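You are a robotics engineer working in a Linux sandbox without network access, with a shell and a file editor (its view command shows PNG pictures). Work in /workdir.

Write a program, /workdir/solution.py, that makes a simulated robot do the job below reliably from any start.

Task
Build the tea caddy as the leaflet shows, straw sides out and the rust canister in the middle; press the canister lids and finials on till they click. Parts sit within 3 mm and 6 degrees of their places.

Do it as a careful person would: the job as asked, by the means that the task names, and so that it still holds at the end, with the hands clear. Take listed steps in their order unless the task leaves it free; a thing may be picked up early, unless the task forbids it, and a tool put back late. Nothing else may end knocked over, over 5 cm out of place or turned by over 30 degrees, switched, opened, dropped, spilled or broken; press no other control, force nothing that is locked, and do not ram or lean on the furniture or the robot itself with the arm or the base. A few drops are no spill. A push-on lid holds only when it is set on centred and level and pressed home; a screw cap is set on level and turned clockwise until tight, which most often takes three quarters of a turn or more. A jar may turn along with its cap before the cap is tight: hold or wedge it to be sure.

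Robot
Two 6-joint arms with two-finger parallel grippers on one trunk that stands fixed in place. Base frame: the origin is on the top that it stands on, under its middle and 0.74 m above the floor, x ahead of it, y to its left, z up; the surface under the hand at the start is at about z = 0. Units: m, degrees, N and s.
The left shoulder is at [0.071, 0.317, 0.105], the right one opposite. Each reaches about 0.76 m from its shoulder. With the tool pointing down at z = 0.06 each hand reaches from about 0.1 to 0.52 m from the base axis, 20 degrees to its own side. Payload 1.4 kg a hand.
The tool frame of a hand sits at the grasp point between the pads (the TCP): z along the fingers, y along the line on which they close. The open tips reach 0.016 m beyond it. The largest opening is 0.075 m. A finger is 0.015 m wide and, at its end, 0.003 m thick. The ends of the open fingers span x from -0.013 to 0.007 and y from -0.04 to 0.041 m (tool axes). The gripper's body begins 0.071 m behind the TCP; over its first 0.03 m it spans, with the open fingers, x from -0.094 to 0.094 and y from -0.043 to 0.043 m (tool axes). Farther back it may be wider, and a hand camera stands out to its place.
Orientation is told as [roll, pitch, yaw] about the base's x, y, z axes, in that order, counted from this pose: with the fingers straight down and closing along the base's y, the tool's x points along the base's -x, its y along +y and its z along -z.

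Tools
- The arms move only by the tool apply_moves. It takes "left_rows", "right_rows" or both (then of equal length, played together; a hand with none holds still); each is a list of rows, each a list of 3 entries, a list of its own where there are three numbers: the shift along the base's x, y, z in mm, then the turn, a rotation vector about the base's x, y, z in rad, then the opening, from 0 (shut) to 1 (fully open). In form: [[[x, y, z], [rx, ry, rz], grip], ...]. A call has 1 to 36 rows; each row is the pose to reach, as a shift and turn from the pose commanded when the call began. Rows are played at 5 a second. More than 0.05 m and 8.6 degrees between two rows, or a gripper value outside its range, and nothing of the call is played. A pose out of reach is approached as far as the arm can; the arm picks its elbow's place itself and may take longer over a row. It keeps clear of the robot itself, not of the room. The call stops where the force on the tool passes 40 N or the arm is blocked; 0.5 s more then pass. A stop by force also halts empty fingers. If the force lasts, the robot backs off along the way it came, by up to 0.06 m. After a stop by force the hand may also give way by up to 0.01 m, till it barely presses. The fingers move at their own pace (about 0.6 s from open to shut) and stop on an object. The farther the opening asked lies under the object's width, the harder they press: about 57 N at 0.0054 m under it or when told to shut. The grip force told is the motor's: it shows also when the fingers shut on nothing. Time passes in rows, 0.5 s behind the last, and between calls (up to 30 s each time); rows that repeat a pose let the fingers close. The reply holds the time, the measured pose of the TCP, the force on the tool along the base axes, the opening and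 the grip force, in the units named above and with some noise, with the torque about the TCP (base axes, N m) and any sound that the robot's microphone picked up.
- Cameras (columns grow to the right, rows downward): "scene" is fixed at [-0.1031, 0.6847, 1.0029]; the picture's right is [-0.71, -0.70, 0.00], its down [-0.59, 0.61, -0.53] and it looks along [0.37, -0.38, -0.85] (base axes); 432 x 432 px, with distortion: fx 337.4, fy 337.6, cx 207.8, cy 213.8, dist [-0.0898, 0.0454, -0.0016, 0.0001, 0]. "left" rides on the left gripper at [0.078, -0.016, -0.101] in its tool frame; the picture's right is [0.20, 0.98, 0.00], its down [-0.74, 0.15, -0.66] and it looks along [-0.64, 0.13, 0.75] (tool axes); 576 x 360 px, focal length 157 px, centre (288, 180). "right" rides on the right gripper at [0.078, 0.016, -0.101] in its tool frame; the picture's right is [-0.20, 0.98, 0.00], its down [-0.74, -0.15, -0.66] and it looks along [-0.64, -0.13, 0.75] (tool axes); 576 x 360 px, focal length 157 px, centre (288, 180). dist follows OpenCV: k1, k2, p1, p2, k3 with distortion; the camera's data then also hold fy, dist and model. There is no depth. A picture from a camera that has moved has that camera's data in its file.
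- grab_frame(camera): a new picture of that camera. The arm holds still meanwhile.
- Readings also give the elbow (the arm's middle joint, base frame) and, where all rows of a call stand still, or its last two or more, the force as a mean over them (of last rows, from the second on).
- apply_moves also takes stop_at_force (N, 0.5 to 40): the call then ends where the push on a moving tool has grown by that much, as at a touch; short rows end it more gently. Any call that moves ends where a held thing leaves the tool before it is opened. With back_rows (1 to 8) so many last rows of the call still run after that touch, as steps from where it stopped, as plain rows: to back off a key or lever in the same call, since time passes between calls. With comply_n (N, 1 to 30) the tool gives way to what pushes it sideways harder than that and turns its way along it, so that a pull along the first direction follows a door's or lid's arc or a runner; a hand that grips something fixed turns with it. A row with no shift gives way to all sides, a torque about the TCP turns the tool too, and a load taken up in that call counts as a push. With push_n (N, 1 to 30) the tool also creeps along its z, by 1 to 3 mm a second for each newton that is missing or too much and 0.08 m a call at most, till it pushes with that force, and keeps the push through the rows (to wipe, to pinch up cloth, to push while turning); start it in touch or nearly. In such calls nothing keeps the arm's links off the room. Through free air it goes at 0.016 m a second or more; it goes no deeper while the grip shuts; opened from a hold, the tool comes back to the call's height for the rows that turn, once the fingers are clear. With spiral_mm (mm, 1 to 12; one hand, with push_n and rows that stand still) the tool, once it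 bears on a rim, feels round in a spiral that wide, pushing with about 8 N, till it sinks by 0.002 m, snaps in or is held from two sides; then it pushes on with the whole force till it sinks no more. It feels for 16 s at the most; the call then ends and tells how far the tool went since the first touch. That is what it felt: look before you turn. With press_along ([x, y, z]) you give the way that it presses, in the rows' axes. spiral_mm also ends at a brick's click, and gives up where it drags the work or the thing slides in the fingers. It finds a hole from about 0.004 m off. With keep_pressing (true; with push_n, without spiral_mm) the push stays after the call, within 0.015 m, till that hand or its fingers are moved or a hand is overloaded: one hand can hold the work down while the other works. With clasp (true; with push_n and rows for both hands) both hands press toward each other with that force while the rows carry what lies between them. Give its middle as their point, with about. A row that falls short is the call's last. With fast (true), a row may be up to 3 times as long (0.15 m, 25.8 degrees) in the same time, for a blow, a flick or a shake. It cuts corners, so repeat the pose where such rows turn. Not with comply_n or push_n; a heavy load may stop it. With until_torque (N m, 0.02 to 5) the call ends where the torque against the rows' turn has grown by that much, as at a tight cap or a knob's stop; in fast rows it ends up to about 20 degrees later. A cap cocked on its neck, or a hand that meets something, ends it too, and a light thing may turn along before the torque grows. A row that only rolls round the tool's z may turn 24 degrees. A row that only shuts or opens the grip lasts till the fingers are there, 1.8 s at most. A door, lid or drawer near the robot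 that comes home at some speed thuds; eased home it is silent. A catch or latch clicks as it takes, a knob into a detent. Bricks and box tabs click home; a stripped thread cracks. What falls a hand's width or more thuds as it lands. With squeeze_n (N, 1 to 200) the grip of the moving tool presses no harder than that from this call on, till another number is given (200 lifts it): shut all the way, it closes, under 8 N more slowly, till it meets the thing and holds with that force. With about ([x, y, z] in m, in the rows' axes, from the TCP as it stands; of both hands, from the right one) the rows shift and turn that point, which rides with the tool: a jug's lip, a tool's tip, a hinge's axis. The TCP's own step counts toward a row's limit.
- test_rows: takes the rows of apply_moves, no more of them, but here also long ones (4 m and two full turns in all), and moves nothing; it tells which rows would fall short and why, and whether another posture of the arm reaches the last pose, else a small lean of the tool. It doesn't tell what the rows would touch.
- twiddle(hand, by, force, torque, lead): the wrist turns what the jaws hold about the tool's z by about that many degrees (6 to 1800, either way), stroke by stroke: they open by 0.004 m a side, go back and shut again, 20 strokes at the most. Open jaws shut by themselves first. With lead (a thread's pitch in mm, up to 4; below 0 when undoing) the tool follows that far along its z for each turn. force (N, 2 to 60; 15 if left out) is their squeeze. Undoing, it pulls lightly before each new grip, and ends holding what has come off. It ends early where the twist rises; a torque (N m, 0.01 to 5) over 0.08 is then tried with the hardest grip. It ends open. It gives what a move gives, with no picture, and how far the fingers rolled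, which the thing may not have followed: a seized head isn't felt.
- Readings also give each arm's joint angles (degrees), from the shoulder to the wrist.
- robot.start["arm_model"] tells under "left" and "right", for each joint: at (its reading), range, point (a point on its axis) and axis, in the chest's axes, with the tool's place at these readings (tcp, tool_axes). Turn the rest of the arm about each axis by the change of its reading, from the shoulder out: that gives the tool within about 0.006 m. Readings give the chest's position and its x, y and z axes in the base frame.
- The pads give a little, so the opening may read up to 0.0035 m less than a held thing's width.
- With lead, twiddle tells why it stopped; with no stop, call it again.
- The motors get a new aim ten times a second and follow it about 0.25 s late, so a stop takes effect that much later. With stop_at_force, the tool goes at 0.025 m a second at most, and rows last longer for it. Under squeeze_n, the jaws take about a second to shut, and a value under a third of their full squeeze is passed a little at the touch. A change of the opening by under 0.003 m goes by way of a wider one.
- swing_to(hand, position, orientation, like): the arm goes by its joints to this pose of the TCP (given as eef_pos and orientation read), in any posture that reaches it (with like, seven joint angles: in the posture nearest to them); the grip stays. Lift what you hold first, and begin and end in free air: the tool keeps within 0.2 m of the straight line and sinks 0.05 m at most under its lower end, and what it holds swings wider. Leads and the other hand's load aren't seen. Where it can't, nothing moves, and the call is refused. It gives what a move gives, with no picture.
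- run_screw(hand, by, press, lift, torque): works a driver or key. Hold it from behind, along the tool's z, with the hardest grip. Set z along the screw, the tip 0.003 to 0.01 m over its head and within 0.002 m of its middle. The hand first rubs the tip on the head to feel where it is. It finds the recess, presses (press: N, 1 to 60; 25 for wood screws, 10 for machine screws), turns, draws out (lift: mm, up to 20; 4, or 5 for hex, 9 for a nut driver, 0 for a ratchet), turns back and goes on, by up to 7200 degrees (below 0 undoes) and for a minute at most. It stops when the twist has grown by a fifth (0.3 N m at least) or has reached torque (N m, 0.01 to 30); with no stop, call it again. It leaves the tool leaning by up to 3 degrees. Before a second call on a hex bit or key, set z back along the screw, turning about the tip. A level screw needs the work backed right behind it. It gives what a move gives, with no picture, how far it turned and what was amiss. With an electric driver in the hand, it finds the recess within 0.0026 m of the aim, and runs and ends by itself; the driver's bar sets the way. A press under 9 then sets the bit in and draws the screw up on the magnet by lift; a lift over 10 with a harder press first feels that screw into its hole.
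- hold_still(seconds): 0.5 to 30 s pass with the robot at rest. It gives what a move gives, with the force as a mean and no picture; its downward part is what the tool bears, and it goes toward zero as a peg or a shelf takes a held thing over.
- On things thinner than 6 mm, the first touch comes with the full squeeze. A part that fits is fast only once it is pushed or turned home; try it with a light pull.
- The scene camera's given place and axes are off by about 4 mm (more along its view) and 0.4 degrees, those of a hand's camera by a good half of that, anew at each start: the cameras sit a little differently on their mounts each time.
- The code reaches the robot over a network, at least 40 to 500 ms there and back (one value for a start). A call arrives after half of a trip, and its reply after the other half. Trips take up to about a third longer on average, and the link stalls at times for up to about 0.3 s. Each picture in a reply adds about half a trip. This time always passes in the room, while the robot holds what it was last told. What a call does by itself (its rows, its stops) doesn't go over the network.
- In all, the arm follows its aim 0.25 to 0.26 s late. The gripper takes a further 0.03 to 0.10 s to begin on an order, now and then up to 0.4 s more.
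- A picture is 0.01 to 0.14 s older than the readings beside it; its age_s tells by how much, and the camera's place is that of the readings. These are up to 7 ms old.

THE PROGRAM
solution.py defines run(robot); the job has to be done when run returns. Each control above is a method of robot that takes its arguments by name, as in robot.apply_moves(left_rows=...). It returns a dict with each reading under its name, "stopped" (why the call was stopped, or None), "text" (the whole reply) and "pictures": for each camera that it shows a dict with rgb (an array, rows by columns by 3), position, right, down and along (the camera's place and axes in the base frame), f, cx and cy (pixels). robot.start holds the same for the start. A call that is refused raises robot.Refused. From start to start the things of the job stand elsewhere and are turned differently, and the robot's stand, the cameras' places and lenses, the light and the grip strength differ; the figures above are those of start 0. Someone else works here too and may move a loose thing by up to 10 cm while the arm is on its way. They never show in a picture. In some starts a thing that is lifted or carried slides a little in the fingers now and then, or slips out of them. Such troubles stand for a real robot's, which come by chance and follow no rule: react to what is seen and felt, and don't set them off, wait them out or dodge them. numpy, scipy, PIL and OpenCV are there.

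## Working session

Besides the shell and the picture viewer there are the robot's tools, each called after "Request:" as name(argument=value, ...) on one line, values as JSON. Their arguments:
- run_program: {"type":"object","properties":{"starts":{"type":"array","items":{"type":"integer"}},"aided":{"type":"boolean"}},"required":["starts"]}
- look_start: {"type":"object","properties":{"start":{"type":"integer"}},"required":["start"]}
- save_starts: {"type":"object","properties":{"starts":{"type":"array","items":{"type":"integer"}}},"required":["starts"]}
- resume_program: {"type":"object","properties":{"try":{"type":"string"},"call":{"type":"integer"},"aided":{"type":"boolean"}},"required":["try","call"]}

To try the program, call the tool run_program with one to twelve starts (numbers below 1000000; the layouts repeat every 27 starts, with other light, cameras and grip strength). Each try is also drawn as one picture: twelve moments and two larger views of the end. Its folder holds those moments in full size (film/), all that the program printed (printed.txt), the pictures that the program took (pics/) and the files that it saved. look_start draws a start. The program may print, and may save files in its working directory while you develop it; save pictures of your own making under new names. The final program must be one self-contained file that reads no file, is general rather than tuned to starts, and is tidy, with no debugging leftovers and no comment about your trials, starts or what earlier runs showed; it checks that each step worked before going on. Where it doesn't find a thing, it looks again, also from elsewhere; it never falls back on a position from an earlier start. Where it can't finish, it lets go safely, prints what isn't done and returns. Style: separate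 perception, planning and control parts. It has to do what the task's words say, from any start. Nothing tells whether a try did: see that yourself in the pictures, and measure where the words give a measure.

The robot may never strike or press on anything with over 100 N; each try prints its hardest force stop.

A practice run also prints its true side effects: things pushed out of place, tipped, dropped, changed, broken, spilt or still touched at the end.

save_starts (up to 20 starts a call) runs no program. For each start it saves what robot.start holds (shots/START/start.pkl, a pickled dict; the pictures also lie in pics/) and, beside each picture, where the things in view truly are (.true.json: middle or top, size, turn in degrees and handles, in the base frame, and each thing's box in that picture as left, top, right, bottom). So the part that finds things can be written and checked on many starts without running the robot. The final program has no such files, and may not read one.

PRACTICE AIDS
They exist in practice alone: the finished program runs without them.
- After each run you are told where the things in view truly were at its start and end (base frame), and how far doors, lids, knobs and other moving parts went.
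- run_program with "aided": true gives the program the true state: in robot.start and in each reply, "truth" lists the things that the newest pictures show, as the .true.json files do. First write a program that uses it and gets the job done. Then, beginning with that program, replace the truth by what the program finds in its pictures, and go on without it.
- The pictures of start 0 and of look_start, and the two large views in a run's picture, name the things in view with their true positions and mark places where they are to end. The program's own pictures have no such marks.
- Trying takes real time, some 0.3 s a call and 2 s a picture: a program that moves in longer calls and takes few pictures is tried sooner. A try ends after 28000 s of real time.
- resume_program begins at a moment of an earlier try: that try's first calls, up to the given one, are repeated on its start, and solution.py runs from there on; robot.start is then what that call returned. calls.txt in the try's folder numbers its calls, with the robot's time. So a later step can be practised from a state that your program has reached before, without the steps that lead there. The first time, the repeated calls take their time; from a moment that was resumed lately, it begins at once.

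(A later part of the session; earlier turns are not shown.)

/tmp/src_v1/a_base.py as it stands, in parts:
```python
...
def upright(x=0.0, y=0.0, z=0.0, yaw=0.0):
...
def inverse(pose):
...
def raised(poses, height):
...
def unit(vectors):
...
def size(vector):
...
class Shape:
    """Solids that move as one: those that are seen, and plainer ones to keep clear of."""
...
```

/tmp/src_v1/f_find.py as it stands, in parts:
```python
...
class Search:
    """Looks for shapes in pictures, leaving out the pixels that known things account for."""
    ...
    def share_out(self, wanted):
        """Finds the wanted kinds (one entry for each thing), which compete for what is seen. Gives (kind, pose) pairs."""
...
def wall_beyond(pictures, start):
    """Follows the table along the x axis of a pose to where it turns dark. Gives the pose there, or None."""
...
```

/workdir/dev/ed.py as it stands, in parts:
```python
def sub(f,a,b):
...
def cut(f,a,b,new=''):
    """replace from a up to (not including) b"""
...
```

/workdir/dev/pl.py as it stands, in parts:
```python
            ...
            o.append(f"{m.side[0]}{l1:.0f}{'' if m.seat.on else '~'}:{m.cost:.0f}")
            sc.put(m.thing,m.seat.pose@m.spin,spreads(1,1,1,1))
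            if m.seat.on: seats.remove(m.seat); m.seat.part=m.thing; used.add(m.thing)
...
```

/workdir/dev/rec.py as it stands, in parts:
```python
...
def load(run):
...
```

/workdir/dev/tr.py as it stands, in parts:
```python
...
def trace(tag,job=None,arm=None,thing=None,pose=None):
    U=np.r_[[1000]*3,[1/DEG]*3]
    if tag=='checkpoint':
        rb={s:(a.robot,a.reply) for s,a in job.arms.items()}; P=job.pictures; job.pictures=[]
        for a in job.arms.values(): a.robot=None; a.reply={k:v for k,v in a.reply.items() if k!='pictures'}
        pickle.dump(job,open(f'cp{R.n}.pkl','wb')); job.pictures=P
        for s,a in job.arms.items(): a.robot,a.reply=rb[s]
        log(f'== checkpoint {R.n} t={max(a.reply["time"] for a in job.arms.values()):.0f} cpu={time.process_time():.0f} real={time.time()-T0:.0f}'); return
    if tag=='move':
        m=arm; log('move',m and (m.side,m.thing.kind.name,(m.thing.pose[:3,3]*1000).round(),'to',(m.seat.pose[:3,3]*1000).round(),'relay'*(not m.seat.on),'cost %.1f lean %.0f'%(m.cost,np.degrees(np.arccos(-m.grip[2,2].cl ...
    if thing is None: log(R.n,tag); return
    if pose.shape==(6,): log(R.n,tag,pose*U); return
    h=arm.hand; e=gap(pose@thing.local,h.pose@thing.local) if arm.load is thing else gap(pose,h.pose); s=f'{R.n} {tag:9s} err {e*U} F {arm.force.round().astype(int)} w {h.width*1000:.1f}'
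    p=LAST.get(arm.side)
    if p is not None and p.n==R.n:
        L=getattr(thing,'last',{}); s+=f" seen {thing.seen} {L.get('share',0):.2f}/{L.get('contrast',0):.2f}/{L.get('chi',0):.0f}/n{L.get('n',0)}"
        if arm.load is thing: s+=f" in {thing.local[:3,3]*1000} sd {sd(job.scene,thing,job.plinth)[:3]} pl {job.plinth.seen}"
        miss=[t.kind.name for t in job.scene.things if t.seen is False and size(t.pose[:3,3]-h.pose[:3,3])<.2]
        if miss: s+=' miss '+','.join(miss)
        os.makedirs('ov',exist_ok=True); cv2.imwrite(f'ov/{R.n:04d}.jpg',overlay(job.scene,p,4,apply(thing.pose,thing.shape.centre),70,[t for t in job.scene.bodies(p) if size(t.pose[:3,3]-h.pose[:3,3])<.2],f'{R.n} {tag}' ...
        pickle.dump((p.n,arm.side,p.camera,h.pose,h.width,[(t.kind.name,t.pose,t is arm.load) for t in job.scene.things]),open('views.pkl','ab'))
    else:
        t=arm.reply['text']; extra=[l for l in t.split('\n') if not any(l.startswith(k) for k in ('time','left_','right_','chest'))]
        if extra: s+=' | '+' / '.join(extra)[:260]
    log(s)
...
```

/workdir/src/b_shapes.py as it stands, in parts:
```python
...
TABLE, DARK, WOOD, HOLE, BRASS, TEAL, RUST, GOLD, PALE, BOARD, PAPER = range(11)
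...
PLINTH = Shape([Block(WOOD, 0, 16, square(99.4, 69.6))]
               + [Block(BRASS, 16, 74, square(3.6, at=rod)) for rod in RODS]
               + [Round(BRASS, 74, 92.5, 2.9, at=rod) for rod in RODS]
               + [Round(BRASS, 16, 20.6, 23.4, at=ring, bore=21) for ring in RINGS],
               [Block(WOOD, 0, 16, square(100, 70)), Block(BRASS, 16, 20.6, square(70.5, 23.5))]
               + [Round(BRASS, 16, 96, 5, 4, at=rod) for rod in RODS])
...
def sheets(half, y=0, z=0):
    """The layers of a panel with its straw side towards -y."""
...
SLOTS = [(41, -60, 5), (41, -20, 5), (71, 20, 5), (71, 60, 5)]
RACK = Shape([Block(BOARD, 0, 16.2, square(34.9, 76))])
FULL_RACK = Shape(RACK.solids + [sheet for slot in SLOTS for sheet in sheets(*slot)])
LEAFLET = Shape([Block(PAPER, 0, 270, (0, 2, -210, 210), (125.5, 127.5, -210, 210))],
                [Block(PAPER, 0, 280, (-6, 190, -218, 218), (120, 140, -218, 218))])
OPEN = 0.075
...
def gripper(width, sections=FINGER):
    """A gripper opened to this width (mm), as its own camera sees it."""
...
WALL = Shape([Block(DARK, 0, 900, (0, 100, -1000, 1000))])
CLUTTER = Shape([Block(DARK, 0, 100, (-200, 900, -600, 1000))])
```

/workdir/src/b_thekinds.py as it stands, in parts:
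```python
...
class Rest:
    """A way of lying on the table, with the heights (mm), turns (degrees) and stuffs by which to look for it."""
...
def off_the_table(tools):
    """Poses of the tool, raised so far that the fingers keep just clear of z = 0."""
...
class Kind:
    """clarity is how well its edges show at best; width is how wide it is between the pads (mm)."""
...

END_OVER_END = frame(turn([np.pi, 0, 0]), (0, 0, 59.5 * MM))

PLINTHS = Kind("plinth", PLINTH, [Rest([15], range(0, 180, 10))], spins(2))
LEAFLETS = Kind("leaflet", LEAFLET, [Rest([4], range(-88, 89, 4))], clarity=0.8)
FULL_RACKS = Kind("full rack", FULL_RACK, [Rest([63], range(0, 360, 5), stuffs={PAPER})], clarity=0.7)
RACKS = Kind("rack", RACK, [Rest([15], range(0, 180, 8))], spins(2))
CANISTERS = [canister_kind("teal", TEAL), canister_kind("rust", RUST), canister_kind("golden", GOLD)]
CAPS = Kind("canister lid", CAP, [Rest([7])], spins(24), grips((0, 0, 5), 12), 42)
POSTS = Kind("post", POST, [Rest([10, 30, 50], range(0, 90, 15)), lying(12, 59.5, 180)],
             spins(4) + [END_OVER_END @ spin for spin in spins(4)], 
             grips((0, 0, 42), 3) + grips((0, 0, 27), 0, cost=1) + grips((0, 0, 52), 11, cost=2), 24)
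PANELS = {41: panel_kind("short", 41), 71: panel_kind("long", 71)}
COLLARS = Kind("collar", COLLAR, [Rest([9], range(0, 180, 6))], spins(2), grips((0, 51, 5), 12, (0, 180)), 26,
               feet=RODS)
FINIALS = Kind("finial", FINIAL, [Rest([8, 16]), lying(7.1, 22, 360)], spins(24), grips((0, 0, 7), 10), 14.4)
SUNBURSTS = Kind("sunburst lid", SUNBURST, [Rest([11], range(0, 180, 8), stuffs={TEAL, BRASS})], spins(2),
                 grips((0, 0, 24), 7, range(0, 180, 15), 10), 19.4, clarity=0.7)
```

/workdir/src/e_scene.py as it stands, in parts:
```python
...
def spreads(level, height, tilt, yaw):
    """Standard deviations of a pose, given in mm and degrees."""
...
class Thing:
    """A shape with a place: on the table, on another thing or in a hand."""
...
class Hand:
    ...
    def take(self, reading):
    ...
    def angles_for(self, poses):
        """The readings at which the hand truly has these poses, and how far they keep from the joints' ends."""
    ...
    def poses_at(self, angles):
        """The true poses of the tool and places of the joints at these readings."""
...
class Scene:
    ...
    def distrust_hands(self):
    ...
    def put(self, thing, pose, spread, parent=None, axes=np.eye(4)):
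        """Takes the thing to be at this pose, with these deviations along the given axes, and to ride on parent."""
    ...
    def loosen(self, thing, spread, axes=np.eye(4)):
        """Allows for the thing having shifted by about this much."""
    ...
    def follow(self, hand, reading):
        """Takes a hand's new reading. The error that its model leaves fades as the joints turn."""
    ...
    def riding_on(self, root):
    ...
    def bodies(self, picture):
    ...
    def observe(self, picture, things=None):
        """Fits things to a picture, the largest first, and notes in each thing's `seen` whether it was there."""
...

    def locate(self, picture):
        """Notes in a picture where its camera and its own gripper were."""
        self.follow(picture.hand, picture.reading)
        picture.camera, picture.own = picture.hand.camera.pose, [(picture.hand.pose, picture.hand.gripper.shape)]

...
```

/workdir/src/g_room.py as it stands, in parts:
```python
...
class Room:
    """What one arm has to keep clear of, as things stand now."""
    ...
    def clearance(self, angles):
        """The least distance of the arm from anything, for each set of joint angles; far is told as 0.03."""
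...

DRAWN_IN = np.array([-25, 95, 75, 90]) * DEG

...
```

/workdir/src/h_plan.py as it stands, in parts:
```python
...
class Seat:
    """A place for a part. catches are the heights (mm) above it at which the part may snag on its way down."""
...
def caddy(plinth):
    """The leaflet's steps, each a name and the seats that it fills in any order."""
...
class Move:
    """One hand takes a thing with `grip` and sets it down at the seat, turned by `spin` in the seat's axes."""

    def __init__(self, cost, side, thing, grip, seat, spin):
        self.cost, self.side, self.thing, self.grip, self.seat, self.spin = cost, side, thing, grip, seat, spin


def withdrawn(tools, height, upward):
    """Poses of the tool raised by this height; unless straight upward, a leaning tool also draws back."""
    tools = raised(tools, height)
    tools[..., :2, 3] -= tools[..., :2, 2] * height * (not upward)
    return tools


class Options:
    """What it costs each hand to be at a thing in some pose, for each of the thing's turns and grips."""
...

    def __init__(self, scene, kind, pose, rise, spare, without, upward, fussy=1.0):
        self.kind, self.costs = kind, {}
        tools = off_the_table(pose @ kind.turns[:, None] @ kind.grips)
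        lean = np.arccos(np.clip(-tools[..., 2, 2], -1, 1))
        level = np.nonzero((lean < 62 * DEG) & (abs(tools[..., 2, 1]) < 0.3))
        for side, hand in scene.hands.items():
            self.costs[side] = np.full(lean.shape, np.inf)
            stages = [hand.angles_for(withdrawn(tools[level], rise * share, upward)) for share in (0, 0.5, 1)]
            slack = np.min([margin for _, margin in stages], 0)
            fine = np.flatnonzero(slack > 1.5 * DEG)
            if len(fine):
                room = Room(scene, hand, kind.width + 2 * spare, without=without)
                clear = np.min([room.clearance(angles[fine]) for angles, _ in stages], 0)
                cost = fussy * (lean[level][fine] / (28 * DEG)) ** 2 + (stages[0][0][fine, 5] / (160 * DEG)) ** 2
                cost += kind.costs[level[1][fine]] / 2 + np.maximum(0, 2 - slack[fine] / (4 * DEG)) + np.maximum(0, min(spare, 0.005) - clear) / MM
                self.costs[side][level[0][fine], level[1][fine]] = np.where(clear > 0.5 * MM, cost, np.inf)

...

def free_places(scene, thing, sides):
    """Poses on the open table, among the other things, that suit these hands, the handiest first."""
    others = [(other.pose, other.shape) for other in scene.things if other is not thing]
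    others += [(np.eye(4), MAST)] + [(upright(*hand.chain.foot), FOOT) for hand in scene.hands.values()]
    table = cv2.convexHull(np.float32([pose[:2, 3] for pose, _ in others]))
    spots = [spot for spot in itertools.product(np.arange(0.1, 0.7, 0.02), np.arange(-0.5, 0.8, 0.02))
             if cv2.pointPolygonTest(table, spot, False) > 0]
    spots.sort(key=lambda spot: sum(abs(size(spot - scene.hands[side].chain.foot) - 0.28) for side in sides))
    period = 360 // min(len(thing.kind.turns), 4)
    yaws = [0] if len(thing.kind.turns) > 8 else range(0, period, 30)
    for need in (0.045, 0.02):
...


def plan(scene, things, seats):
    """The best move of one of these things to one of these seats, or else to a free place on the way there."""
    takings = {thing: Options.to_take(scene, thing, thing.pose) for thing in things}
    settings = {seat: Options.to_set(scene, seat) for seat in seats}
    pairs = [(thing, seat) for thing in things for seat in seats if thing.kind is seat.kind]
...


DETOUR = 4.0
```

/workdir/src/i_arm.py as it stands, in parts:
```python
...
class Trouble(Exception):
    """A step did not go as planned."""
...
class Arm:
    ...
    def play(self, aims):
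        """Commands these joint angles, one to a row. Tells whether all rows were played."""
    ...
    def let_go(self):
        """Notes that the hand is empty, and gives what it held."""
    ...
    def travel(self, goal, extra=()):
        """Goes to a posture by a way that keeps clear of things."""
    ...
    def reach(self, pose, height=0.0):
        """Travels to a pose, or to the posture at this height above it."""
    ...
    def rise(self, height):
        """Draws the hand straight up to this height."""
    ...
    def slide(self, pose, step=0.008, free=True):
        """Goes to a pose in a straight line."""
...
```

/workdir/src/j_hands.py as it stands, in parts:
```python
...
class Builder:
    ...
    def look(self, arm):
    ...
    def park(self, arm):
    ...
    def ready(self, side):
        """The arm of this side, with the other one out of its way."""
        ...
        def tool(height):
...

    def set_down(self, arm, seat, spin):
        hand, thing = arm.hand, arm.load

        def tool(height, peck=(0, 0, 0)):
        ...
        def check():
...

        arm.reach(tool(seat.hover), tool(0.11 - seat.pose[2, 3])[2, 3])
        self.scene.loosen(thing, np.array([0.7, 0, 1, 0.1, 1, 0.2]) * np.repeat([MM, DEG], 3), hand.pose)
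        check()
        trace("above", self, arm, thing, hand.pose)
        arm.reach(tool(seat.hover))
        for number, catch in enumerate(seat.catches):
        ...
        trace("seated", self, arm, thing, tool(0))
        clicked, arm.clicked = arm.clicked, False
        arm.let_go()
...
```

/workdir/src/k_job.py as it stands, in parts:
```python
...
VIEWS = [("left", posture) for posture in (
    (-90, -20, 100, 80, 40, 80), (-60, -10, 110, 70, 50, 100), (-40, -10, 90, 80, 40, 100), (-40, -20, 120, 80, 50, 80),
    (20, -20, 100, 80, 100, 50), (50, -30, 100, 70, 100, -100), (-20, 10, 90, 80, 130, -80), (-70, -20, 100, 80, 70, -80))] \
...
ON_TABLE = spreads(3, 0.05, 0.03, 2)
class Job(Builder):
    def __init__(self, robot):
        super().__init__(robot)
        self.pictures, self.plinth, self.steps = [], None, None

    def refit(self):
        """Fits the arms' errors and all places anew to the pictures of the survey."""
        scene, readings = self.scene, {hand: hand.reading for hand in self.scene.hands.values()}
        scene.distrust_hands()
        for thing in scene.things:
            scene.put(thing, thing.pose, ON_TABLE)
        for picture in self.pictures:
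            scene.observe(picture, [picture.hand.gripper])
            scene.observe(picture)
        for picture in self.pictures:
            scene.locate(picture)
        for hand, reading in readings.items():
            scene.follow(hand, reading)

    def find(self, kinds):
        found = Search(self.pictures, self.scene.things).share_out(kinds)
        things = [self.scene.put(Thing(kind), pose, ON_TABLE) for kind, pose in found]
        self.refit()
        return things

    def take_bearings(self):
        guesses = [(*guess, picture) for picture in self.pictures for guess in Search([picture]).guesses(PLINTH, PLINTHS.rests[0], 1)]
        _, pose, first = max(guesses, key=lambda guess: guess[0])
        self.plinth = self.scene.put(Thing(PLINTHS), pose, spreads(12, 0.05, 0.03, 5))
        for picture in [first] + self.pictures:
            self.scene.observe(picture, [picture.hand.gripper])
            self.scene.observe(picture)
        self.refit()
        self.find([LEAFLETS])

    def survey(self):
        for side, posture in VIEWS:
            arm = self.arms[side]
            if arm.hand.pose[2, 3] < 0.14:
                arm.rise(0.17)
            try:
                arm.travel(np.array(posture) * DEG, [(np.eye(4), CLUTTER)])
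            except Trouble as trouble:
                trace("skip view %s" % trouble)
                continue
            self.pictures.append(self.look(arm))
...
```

```bash
cd /workdir; . env.sh; python - <<'E'
import sys; sys.path.insert(0,'dev')
from ed import *
sub('src/g_room.py','''DRAWN_IN = np''','''def viewpoints(room, spot, count, draws):
    """Clear postures from which the camera has a spot in plain view, each from another side."""
    hand = room.hand
    postures = draws.uniform((-115, -30, 55, 25, 40, -110), (115, 35, 120, 82, 140, 110), (5000, 6)) * DEG
    tools = hand.poses_at(postures)[0]
    eyes = tools[:, :3, :3] @ hand.camera.local[:3, 3] + tools[:, :3, 3]
    aside = np.arccos((unit(spot - eyes) * (tools[:, :3, :3] @ unit(np.array([-0.2, 0, 1])))).sum(1))
    costs = np.linalg.norm(spot - eyes, axis=1) + 0.5 * np.maximum(aside - 15 * DEG, 0) + 0.02 * abs(postures - hand.angles).max(1)
    best = [i for i in np.argsort(costs)[:600] if hand.chain.slack(postures[i]) > 3 * DEG]
    best = np.array(best)[room.clearance(postures[best]) > 0.02]
    chosen = []
    for _ in range(count if len(best) else 0):
        chosen.append(best[costs[best].argmin()])
        costs += np.maximum(0.16 - np.linalg.norm(eyes - eyes[chosen[-1]], axis=1), 0) * 1.5
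    return postures[chosen]


DRAWN_IN = np''')
cut('src/h_plan.py','    def __init__(self, scene, kind, pose, rise','def free_places','''    def __init__(self, scene, kind, pose, rise, spare, without, upward, fussy=1.0, held=None):
        self.costs = {}
        grips, extra = (inverse(held.local)[None], np.zeros(1)) if held else (kind.grips, kind.costs)
        tools = off_the_table(pose @ kind.turns[:, None] @ grips)
        lean = np.arccos(np.clip(-tools[..., 2, 2], -1, 1))
        level = np.nonzero((lean < 62 * DEG) & (abs(tools[..., 2, 1]) < 0.3))
        for hand in [held.parent] if held else scene.hands.values():
            costs = self.costs[hand.side] = np.full(lean.shape, np.inf)
            if not len(level[0]):
                continue
            stages = [hand.angles_for(withdrawn(tools[level], rise * share, upward)) for share in (0, 0.5, 1)]
            slack = np.min([margin for _, margin in stages], 0)
            fine = np.flatnonzero(slack > (0 if held else 1.5 * DEG))
            if len(fine):
                room = Room(scene, hand, kind.width + 2 * spare, without=without)
                clear = np.min([room.clearance(angles[fine]) for angles, _ in stages], 0)
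                cost = fussy * (lean[level][fine] / (28 * DEG)) ** 2 + (stages[0][0][fine, 5] / (160 * DEG)) ** 2
                cost += extra[level[1][fine]] / 2 + np.maximum(0, 2 - slack[fine] / (4 * DEG))
                cost += np.maximum(0, min(spare, 0.005) - clear) / MM
                costs[level[0][fine], level[1][fine]] = np.where(clear > (-MM if held else 0.5 * MM), cost, np.inf)

    @classmethod
    def to_take(cls, scene, thing, pose):
        return cls(scene, thing.kind, pose, cls.RISE, cls.BERTH, [thing], pose[2, 3] > 0.003)

    @classmethod
    def to_set(cls, scene, seat, without=(), held=None):
        return cls(scene, seat.kind, seat.pose, seat.hover, cls.GAP, without, True, 2.0 if seat.on else 1.0, held)


def best_move(thing, taking, seat, setting):
    moves = []
    for side, first in taking.costs.items():
        total = first.min(0) + setting.costs[side].min(0)
        grip = total.argmin()
        moves.append(Move(total[grip], side, thing, thing.kind.turns[first[:, grip].argmin()] @ thing.kind.grips[grip], seat))
    return min(moves, key=lambda move: move.cost)


def best_spin(scene, held, seat):
    """How a held thing is best turned at a seat, in the seat's axes; None if its hand cannot put it there."""
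    costs = Options.to_set(scene, seat, [held], held).costs[held.parent.side][:, 0]
    return held.kind.turns[costs.argmin()] if np.isfinite(costs.min()) else None


''')
cut('src/h_plan.py','    """One hand takes a thing','def withdrawn','''    """One hand takes a thing, with the tool at `grip` in the thing's axes, and sets it down at the seat."""

    def __init__(self, cost, side, thing, grip, seat):
        self.cost, self.side, self.thing, self.grip, self.seat = cost, side, thing, grip, seat


''')
sub('src/h_plan.py','{seat: Options.to_set(scene, seat) for','{seat: Options.to_set(scene, seat, [seat.part]) for')
sub('src/h_plan.py','DETOUR = 4.0','DETOUR = 3.0')
sub('src/e_scene.py','''picture.camera, picture.own = picture.hand.camera.pose, [(picture.hand.pose, picture.hand.gripper.shape)]''',
'''picture.camera = picture.hand.camera.pose
        picture.own = [(body.pose, body.shape) for body in self.bodies(picture) if body.parent is picture.hand]''')
sub('src/e_scene.py','''    def locate(self, picture):''','''    def review(self, pictures, things=None):
        """Fits things to earlier pictures."""
        readings = {hand: hand.reading for hand in self.hands.values()}
        for picture in pictures:
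            if things is None:
                self.observe(picture, [picture.hand.gripper])
            self.observe(picture, things)
        for picture in pictures:
            self.locate(picture)
        for hand, reading in readings.items():
            self.follow(hand, reading)

    def locate(self, picture):''')
sub('src/j_hands.py','''    def set_down(self, arm, seat, spin):
        hand, thing = arm.hand, arm.load
''','''    def set_down(self, arm, seat):
        hand, thing = arm.hand, arm.load
''')
sub('src/j_hands.py','''        arm.reach(tool(seat.hover), tool(0.11 - seat.pose[2, 3])[2, 3])
        self.scene.loosen(thing, np.array([0.7, 0, 1, 0.1, 1, 0.2]) * np.repeat([MM, DEG], 3), hand.pose)
        check()
        trace("above", self, arm, thing, hand.pose)
''','''        for _ in range(3):
            spin = best_spin(self.scene, thing, seat)
            if spin is None:
                raise Trouble("the " + thing.kind.name + " is held so that it cannot be put in")
            meant = tool(0)
            arm.reach(tool(seat.hover), tool((0.11 if seat.on else 0.06) - seat.pose[2, 3])[2, 3])
            self.scene.loosen(thing, np.array([0.7, 0, 1, 0.1, 1, 0.2]) * np.repeat([MM, DEG], 3), hand.pose)
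            check()
            trace("above", self, arm, thing, hand.pose)
            if size(gap(meant, tool(0)) * (1, 1, 1, 0.2, 0.2, 0.2)) < 0.01:
                break
''')
cut('src/j_hands.py','        clicked, arm.clicked = arm.clicked, False',None,'''        if seat.clicks and not arm.clicked:
            raise Trouble("the " + thing.kind.name + " did not click")
        self.release(arm, seat.base)
        seat.part = thing
        miss = min((gap(seat.pose @ spin, thing.pose) for spin in thing.kind.turns), key=lambda step: size(step[3:]))
        trace("off seat", self, arm, thing, miss)
        seat.done = seat.clicks or size(miss[:3]) < 3 * MM

    def release(self, arm, base=None):
        thing, arm.clicked = arm.let_go(), False
        arm.opening = min(thing.kind.width + 2 * Options.GAP, OPEN)
        arm.play([arm.hand.angles + arm.droop])
        self.scene.put(thing, thing.pose, spreads(0.6, 1, 1, 1.5), base)
        trace("opened", self, arm, thing, arm.hand.pose)
        arm.slide(raised(arm.hand.pose, 0.03), 0.008)
        self.look(arm)
        trace("left", self, arm, thing, arm.hand.pose)
''')
cut('src/k_job.py','    def refit(self):',None,'''    def refit(self):
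        """Fits the arms' errors and all places anew to the pictures of the survey."""
        self.scene.distrust_hands()
        for thing in self.scene.things:
            self.scene.put(thing, thing.pose, ON_TABLE)
        self.scene.review(self.pictures)

    def find(self, kinds):
        found = Search(self.pictures, self.scene.things).share_out(kinds)
        things = [self.scene.put(Thing(kind), pose, ON_TABLE) for kind, pose in found]
        self.refit()
        return things

    def take_bearings(self):
        guesses = [(*guess, picture) for picture in self.pictures for guess in Search([picture]).guesses(PLINTH, PLINTHS.rests[0], 1)]
        _, pose, first = max(guesses, key=lambda guess: guess[0])
        self.plinth = self.scene.put(Thing(PLINTHS), pose, spreads(12, 0.05, 0.03, 5))
        self.scene.review([first] + self.pictures)
        self.refit()
        self.find([LEAFLETS])

    def view_from(self, arm, posture):
        """A list with the picture from this posture, or an empty one if there is no way there."""
        if arm.hand.pose[2, 3] < 0.14:
            arm.rise(0.17)
        try:
            arm.travel(posture, [(np.eye(4), CLUTTER)])
        except Lost:
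            raise
        except Trouble as trouble:
            trace("skip view %s" % trouble)
            return []
        return [self.look(arm)]

    def views_of(self, spot, count):
        for arm in self.arms.values():
            arm.rise(0.15)
        arm = self.ready(min(self.arms, key=lambda side: size(spot - self.scene.hands[side].chain.foot) - 0.15 * bool(self.arms[side].load)))
        postures = viewpoints(arm.room([(np.eye(4), CLUTTER)]), np.r_[spot, 0], count, self.draws)
        return [picture for posture in postures for picture in self.view_from(arm, posture)]

    def survey(self):
        for side, posture in VIEWS:
            self.pictures += self.view_from(self.arms[side], np.array(posture) * DEG)
            if len(self.pictures) == 4:
                self.take_bearings()
        self.refit()
        self.find([COLLARS, SUNBURSTS, FULL_RACKS])
        self.find(CANISTERS + [CAPS] * 3 + [POSTS] * 4 + [FINIALS] * 4)
        for thing in list(self.scene.things):
            if thing.kind is LEAFLETS:
                walls = [thing.pose @ upright(0.19), wall_beyond(self.pictures, thing.pose @ upright(-0.3, 0.3, 0, np.pi / 2))]
                self.scene.walls = [(pose, WALL) for pose in walls if pose is not None]
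            if thing.kind is FULL_RACKS:
                thing.kind, thing.shape = RACKS, RACK
                for half, y, z in SLOTS:
                    self.scene.put(Thing(PANELS[half]), thing.pose @ upright(0, y * MM, z * MM), spreads(0.7, 0.2, 0.5, 0.5), thing)
        self.steps = caddy(self.plinth)
        trace("found %d" % len(self.scene.things))

    def look_for(self, thing):
        """Finds a thing again that is not where it was: near there first, then farther afield."""
        scene, spot, pictures = self.scene, thing.pose[:2, 3], []
        pile, kind = scene.riding_on(thing), thing.kind
        if kind is RACKS and len(pile) > 1:
            kind = rack_with([slot for slot in SLOTS if any(abs(other.local[1, 3] - slot[1] * MM) < 0.01 for other in pile[1:])])
        scene.things = [other for other in scene.things if other not in pile]
        try:
            for span, count in ((0.14, 3), (0.25, 3), (0.5, 4)):
                pictures += self.views_of(spot, count)
                for _, pose in Search(pictures, scene.things, spot - span, spot + span).share_out([kind]):
                    scene.things += pile
                    scene.put(thing, pose, ON_TABLE)
                    scene.review(pictures, pile)
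                    trace("found again %s at %s from %s" % (kind.name, pose[:3, 3] / MM, spot / MM))
                    return
        finally:
            scene.things += [other for other in pile if other not in scene.things]
        raise Trouble("the " + kind.name + " is nowhere to be seen")

    def put_aside(self, arm):
        """Frees a hand by setting what it holds on the open table."""
        arm.rise(0.15)
        for pose in itertools.islice(free_places(self.scene, arm.load, [arm.side]), 60):
            seat = Seat(arm.load.kind, pose, [])
            if best_spin(self.scene, arm.load, seat) is not None:
                return self.set_down(arm, seat)
        raise Trouble("no place for the " + arm.load.kind.name)

    def advance(self, seats):
        """Makes one move towards filling these seats."""
        if self.lost:
            self.look_for(self.lost[-1])
            self.lost.pop()
            return
        for arm in self.arms.values():
            if arm.load:
                seat, self.errand = self.errand, None
                return self.set_down(arm, seat) if seat else self.put_aside(arm)
        trace("checkpoint", self)
        astray = [seat for seat in seats if seat.part]
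        used = [seat.part for _, others in self.steps for seat in others]
        things = [thing for thing in self.scene.things if thing not in used and any(thing.kind is seat.kind for seat in seats)]
        move = plan(self.scene, [astray[0].part], astray[:1]) if astray else plan(self.scene, things, seats)
        trace("move", self, move)
        if move is None:
            raise Trouble("neither hand can bring the part to its place")
        self.take(self.ready(move.side), move.thing, move.grip)
        self.errand = move.seat
        for seat in astray[:1]:
            seat.part = None

    def build(self):
        for name, seats in self.steps:
            troubles = 0
            while not all(seat.done for seat in seats):
                errand = self.errand
                try:
                    self.advance([seat for seat in seats if not seat.done])
                except Trouble as trouble:
                    trace("TROUBLE %s" % trouble)
                    troubles += 1
                    if troubles > 3:
                        raise
                    if isinstance(trouble, Lost):
                        self.lost += [trouble.thing] * (trouble.thing not in self.lost)
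                        self.errand = errand
        trace("checkpoint", self)
        for arm in self.arms.values():
            self.park(arm)


def run(robot):
    job = Job(robot)
    job.survey()
    job.build()
''')
sub('src/k_job.py','self.pictures, self.plinth, self.steps = [], None, None','self.pictures, self.plinth, self.steps = [], None, None\n        self.lost, self.errand, self.draws = [], None, np.random.default_rng(0)')
sub('src/b_shapes.py','FULL_RACK = Shape(RACK.solids + [sheet for slot in SLOTS for sheet in sheets(*slot)])\n','')
sub('src/b_thekinds.py','''FULL_RACKS = Kind("full rack", FULL_RACK, [Rest([63], range(0, 360, 5), stuffs={PAPER})], clarity=0.7)''','FULL_RACKS = rack_with(SLOTS)')
sub('src/b_thekinds.py','''END_OVER_END =''','''def rack_with(slots):
    shape = Shape(RACK.solids + [sheet for slot in slots for sheet in sheets(*slot)])
    return Kind("rack of panels", shape, [Rest([63], range(0, 360, 5), stuffs={PAPER})], clarity=0.7)


END_OVER_END =''')
sub('dev/pl.py','sc.put(m.thing,m.seat.pose@m.spin,spreads(1,1,1,1))','''h=sc.hands[m.side]; sc.put(m.thing,h.pose@inverse(inverse(m.thing.pose)@off_the_table(m.thing.pose@m.grip)),spreads(1,1,1,1),h); sp=best_spin(sc,m.thing,m.seat)
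            if sp is None: o.append('NOSPIN'); sp=np.eye(4)
            sc.put(m.thing,m.seat.pose@sp,spreads(1,1,1,1))''')
sub('dev/tr.py','''    if pose.shape==(6,)''','''    if pose.shape==(6,)''')
E
(python dev/pl.py 0 1 2 5 12 & python dev/pl.py 18 3 4 9 21; wait) 2>&1 | tail -15
```

```text
0 21 nisters l0:0 l10:0 l20:2|er lids l25:3 r25~:5 l0:0 (0)|posts l5:0 l5:0 l20:2 l50~:12 l10:0|panels l5:0 l0:1 l0:2 l5:3|collar l0:0|finials (2) (2) (2) (2)|rst lid l10:1
18 24 nisters FAIL[inf|0] l55~:13 l0:0 l35~:6 l0:0|er lids l5:1 r20:2 (0)|posts l5:0 l5:0 l25:3 FAIL[inf|1]|panels l10:1 l10:2 l10:3 l10~:6 l5:2|collar l0:0|finials (2) (2) (2) (2)|rst lid l30:5
1 15 nisters l0:0 l0:0 l0:0|er lids r20:2 r30:3 (0)|posts l5:0 l5:0 l10:0 l20:3|panels l0:0 l5:1 l0:2 l0~:5 l5:2|collar l0:0|finials (2) (2) (2) (2)|rst lid l20:2
3 17 nisters l10:0 l40:6 l0:0|er lids r30:3 r0~:3 l0:0 (0)|posts l5:0 l5:0 l5:0 l40:6|panels l0:0 l5:0 l0:2 l5~:5 l5:2|collar l0:0|finials (2) (2) (2) (2)|rst lid l30:4
2 14 nisters l0:0 l15:1 l25:3|er lids r15:1 r30:3 (0)|posts l5:0 l5:0 l10:0 l10:3|panels l0:0 l5:2 l0:2 l0:2|collar l0:0|finials (2) (2) (2) (2)|rst lid l20:2
4 14 nisters l15:1 l15:1 l0:0|er lids l30:3 r10~:3 l0:0 (0)|posts l5:0 l5:0 l5:0 l10:0|panels l0:1 l5:1 l5:2 l5:2|collar l0:0|finials (2) (2) (2) (2)|rst lid l30:3
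9 17 nisters l15:1 l5:0 l0:0|er lids r25:3 l30:3 (0)|posts l5:0 l10:0 l15:1 l25:3|panels l0:0 l5:0 l0:2 l0~:5 l0:2|collar l0:0|finials (2) (2) (2) (2)|rst lid l20:2
5 37 nisters l0:0 l0:0 l5:0|er lids r30:3 r30:4 (0)|posts l5:0 l25:2 l30:4 l35~:11 l0:3|panels l0:0 l0:2 l0~:4 l0:1 l0~:6 l5:3|collar l0:0|finials (2) (2) (2) (2)|rst lid l10:1
21 19 nisters l0:0 l25:4 l10:1|er lids l10:1 r30~:5 l0:0 (0)|posts l5:0 l5:0 l10:0 l10:0|panels l5:1 l5:1 l0:2 l0:3|collar l0:0|finials (2) (2) (2) (2)|rst lid l30:3
12 28 nisters l5:0 l25:2 l0:0|er lids l20:2 r30~:6 l0:0 (0)|posts l5:0 l10:0 l15:1 l60~:14 l5:0|panels l0:0 l0:1 l5:2 l5:3|collar l0:0|finials (2) (2) (2) (2)|rst lid l20:2
```

Request:
run_program(starts=[0,1,3,4])

```text
start 0: the program ran to its end; ended at 267 s after 119 calls; force stops 0; side effects: none; picture: runs/013_start0/film.png
truly, at the start (base frame, m): caddy plinth middle [0.337, 0.208, 0.048], turned -24.0 degrees; teal tea canister middle [0.248, 0.655, 0.021], turned 79.0 degrees; rust tea canister middle [0.473, 0.558, 0.021], turned -1.0 degrees; golden tea canister middle [0.466, 0.636, 0.021], turned -29.0 degrees; grooved post middle [0.167, 0.587, 0.03], turned 61.0 degrees; grooved post middle [0.352, 0.724, 0.03], turned -54.0 degrees; grooved post middle [0.627, 0.568, 0.03], turned -30.0 degrees; grooved post middle [0.278, 0.373, 0.03], turned 7.0 degrees; short straw panel middle [0.199, 0.467, 0.035], turned -78.0 degrees; short straw panel middle [0.238, 0.476, 0.035], turned -78.0 degrees; long straw panel middle [0.277, 0.484, 0.035], turned -78.0 degrees; long straw panel middle [0.316, 0.492, 0.035], turned -78.0 degrees; caddy collar middle [0.302, -0.051, 0.005], turned -91.0 degrees; sunburst lid middle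 [0.45, -0.014, 0.016], turned -88.0 degrees; canister lid middle [0.328, -0.205, 0.006], turned 166.0 degrees; canister lid middle [0.57, -0.1, 0.006], turned -73.0 degrees
truly, at the end (base frame, m): caddy plinth middle [0.337, 0.208, 0.048], turned -24.0 degrees; teal tea canister middle [0.379, 0.188, 0.039], turned 40.0 degrees; rust tea canister middle [0.337, 0.208, 0.039], turned -56.0 degrees; golden tea canister middle [0.294, 0.227, 0.039], turned 23.0 degrees; grooved post middle [0.167, 0.587, 0.03], turned 61.0 degrees; grooved post middle [0.352, 0.724, 0.03], turned -54.0 degrees; grooved post middle [0.627, 0.568, 0.03], turned -30.0 degrees; grooved post middle [0.278, 0.373, 0.03], turned 7.0 degrees; short straw panel middle [0.199, 0.467, 0.035], turned -78.0 degrees; short straw panel middle [0.238, 0.476, 0.035], turned -78.0 degrees; long straw panel middle [0.277, 0.484, 0.035], turned -78.0 degrees; long straw panel middle [0.316, 0.492, 0.035], turned -78.0 degrees; caddy collar middle [0.302, -0.051, 0.005], turned -91.0 degrees; sunburst lid middle [0.45, -0.014, 0.016], turned -88.0 degrees; canister lid middle [0.328, -0.205, 0.006], turned 166.0 degrees; canister lid middle [0.57, -0.1, 0.006], turned -73.0 degrees
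 File "/workdir/dev/_all.py", line 1758, in build
  File "/workdir/dev/_all.py", line 1747, in advance
  File "/workdir/dev/_all.py", line 1512, in take
  File "/workdir/dev/_all.py", line 1409, in reach
  File "/workdir/dev/_all.py", line 1400, in travel
core.Trouble: no clear way for the left arm

start 1: the program ran to its end; ended at 355 s after 187 calls; force stops 0; side effects: none; picture: runs/013_start1/film.png
truly, at the start (base frame, m): caddy plinth middle [0.249, 0.217, 0.048], turned 23.0 degrees; teal tea canister middle [0.118, 0.566, 0.021], turned 32.0 degrees; rust tea canister middle [0.214, 0.401, 0.021], turned 39.0 degrees; golden tea canister middle [0.203, 0.635, 0.021], turned 27.0 degrees; grooved post middle [0.317, 0.396, 0.03], turned -74.0 degrees; grooved post middle [0.317, 0.621, 0.03], turned -135.0 degrees; grooved post middle [0.534, 0.512, 0.03], turned 21.0 degrees; grooved post middle [0.482, 0.499, 0.03], turned 92.0 degrees; short straw panel middle [0.254, 0.499, 0.035], turned -89.0 degrees; short straw panel middle [0.294, 0.5, 0.035], turned -89.0 degrees; long straw panel middle [0.334, 0.501, 0.035], turned -89.0 degrees; long straw panel middle [0.374, 0.502, 0.035], turned -89.0 degrees; caddy collar middle [0.25, -0.048, 0.005], turned -67.0 degrees; sunburst lid middle [0.431, -0.073, 0.016], turned 91.0 degrees; canister lid middle [0.279, -0.223, 0.006], turned 139.0 degrees; canister lid middle [0.405, -0.199, 0.006], turned 34.0 degrees
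truly, at the end (base frame, m): caddy plinth middle [0.249, 0.217, 0.048], turned 23.0 degrees; teal tea canister middle [0.206, 0.199, 0.039], turned -75.0 degrees; rust tea canister middle [0.248, 0.217, 0.039], turned -12.0 degrees; golden tea canister middle [0.293, 0.236, 0.039], turned -69.0 degrees; grooved post middle [0.317, 0.396, 0.03], turned -74.0 degrees; grooved post middle [0.317, 0.621, 0.03], turned -135.0 degrees; grooved post middle [0.534, 0.512, 0.03], turned 21.0 degrees; grooved post middle [0.482, 0.499, 0.03], turned 92.0 degrees; short straw panel middle [0.254, 0.499, 0.035], turned -89.0 degrees; short straw panel middle [0.294, 0.5, 0.035], turned -89.0 degrees; long straw panel middle [0.334, 0.501, 0.035], turned -89.0 degrees; long straw panel middle [0.374, 0.502, 0.035], turned -89.0 degrees; caddy collar middle [0.25, -0.048, 0.005], turned -67.0 degrees; sunburst lid middle [0.431, -0.073, 0.016], turned 91.0 degrees; canister lid middle [0.206, 0.199, 0.061], turned -168.0 degrees; canister lid middle [0.405, -0.199, 0.006], turned 34.0 degrees
 File "/workdir/dev/_all.py", line 1758, in build
  File "/workdir/dev/_all.py", line 1747, in advance
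  File "/workdir/dev/_all.py", line 1512, in take
  File "/workdir/dev/_all.py", line 1409, in reach
  File "/workdir/dev/_all.py", line 1400, in travel
core.Trouble: no clear way for the left arm

start 3: the program ran to its end; ended at 394 s after 171 calls; force stops 0; side effects: none; picture: runs/013_start3/film.png
truly, at the start (base frame, m): caddy plinth middle [0.34, 0.23, 0.048], turned -90.0 degrees; teal tea canister middle [0.361, 0.682, 0.021], turned -61.0 degrees; rust tea canister middle [0.512, 0.736, 0.021], turned 90.0 degrees; golden tea canister middle [0.064, 0.619, 0.021], turned 0.0 degrees; grooved post middle [0.606, 0.597, 0.03], turned 116.0 degrees; grooved post middle [0.443, 0.515, 0.03], turned -119.0 degrees; grooved post middle [0.499, 0.324, 0.03], turned -73.0 degrees; grooved post middle [0.343, 0.374, 0.03], turned 72.0 degrees; short straw panel middle [0.249, 0.503, 0.035], turned -87.0 degrees; short straw panel middle [0.289, 0.505, 0.035], turned -87.0 degrees; long straw panel middle [0.329, 0.507, 0.035], turned -87.0 degrees; long straw panel middle [0.369, 0.509, 0.035], turned -87.0 degrees; caddy collar middle [0.241, -0.042, 0.005], turned -83.0 degrees; sunburst lid middle [0.556, -0.012, 0.016], turned 11.0 degrees; canister lid middle [0.455, -0.144, 0.006], turned -60.0 degrees; canister lid middle [0.295, -0.294, 0.006], turned 21.0 degrees
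truly, at the end (base frame, m): caddy plinth middle [0.34, 0.23, 0.048], turned -90.0 degrees; teal tea canister middle [0.34, 0.182, 0.039], turned 179.0 degrees; rust tea canister middle [0.34, 0.231, 0.039], turned -17.0 degrees; golden tea canister middle [0.34, 0.277, 0.039], turned -45.0 degrees; grooved post middle [0.606, 0.597, 0.03], turned 116.0 degrees; grooved post middle [0.443, 0.515, 0.03], turned -119.0 degrees; grooved post middle [0.499, 0.324, 0.03], turned -73.0 degrees; grooved post middle [0.343, 0.374, 0.03], turned 72.0 degrees; short straw panel middle [0.249, 0.503, 0.035], turned -87.0 degrees; short straw panel middle [0.289, 0.505, 0.035], turned -87.0 degrees; long straw panel middle [0.329, 0.507, 0.035], turned -87.0 degrees; long straw panel middle [0.369, 0.509, 0.035], turned -87.0 degrees; caddy collar middle [0.241, -0.042, 0.005], turned -83.0 degrees; sunburst lid middle [0.556, -0.012, 0.016], turned 11.0 degrees; canister lid middle [0.097, -0.08, 0.006], turned -45.0 degrees; canister lid middle [0.295, -0.294, 0.006], turned 21.0 degrees
e "/workdir/dev/_all.py", line 1709, in look_for
  File "/workdir/dev/_all.py", line 1677, in views_of
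  File "/workdir/dev/_all.py", line 1499, in ready
  File "/workdir/dev/_all.py", line 1493, in park
  File "/workdir/dev/_all.py", line 1400, in travel
core.Trouble: no clear way for the left arm

start 4: the program ran to its end; ended at 261 s after 135 calls; force stops 0; side effects: none; picture: runs/013_start4/film.png
truly, at the start (base frame, m): caddy plinth middle [0.35, 0.246, 0.048], turned -94.0 degrees; teal tea canister middle [0.338, 0.717, 0.021], turned -5.0 degrees; rust tea canister middle [0.51, 0.546, 0.021], turned 3.0 degrees; golden tea canister middle [0.166, 0.374, 0.021], turned -87.0 degrees; grooved post middle [0.292, 0.53, 0.03], turned 102.0 degrees; grooved post middle [0.362, 0.559, 0.03], turned 59.0 degrees; grooved post middle [0.467, 0.352, 0.03], turned -77.0 degrees; grooved post middle [0.129, 0.51, 0.03], turned -4.0 degrees; short straw panel middle [0.277, 0.417, 0.035], turned -73.0 degrees; short straw panel middle [0.316, 0.429, 0.035], turned -73.0 degrees; long straw panel middle [0.354, 0.441, 0.035], turned -73.0 degrees; long straw panel middle [0.392, 0.453, 0.035], turned -73.0 degrees; caddy collar middle [0.26, -0.001, 0.005], turned -175.0 degrees; sunburst lid middle [0.499, -0.072, 0.016], turned 31.0 degrees; canister lid middle [0.53, -0.209, 0.006], turned 48.0 degrees; canister lid middle [0.327, -0.216, 0.006], turned 12.0 degrees
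truly, at the end (base frame, m): caddy plinth middle [0.35, 0.246, 0.048], turned -94.0 degrees; teal tea canister middle [0.347, 0.199, 0.039], turned -85.0 degrees; rust tea canister middle [0.35, 0.246, 0.039], turned 29.0 degrees; golden tea canister middle [0.354, 0.293, 0.039], turned -107.0 degrees; grooved post middle [0.292, 0.53, 0.03], turned 102.0 degrees; grooved post middle [0.362, 0.559, 0.03], turned 59.0 degrees; grooved post middle [0.467, 0.352, 0.03], turned -77.0 degrees; grooved post middle [0.129, 0.51, 0.03], turned -4.0 degrees; short straw panel middle [0.277, 0.417, 0.035], turned -73.0 degrees; short straw panel middle [0.316, 0.429, 0.035], turned -73.0 degrees; long straw panel middle [0.354, 0.441, 0.035], turned -73.0 degrees; long straw panel middle [0.392, 0.453, 0.035], turned -73.0 degrees; caddy collar middle [0.26, -0.001, 0.005], turned -175.0 degrees; sunburst lid middle [0.499, -0.072, 0.016], turned 31.0 degrees; canister lid middle [0.53, -0.209, 0.006], turned 48.0 degrees; canister lid middle [0.327, -0.216, 0.006], turned 12.0 degrees
 File "/workdir/dev/_all.py", line 1758, in build
  File "/workdir/dev/_all.py", line 1747, in advance
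  File "/workdir/dev/_all.py", line 1512, in take
  File "/workdir/dev/_all.py", line 1409, in reach
  File "/workdir/dev/_all.py", line 1400, in travel
core.Trouble: no clear way for the left arm
```

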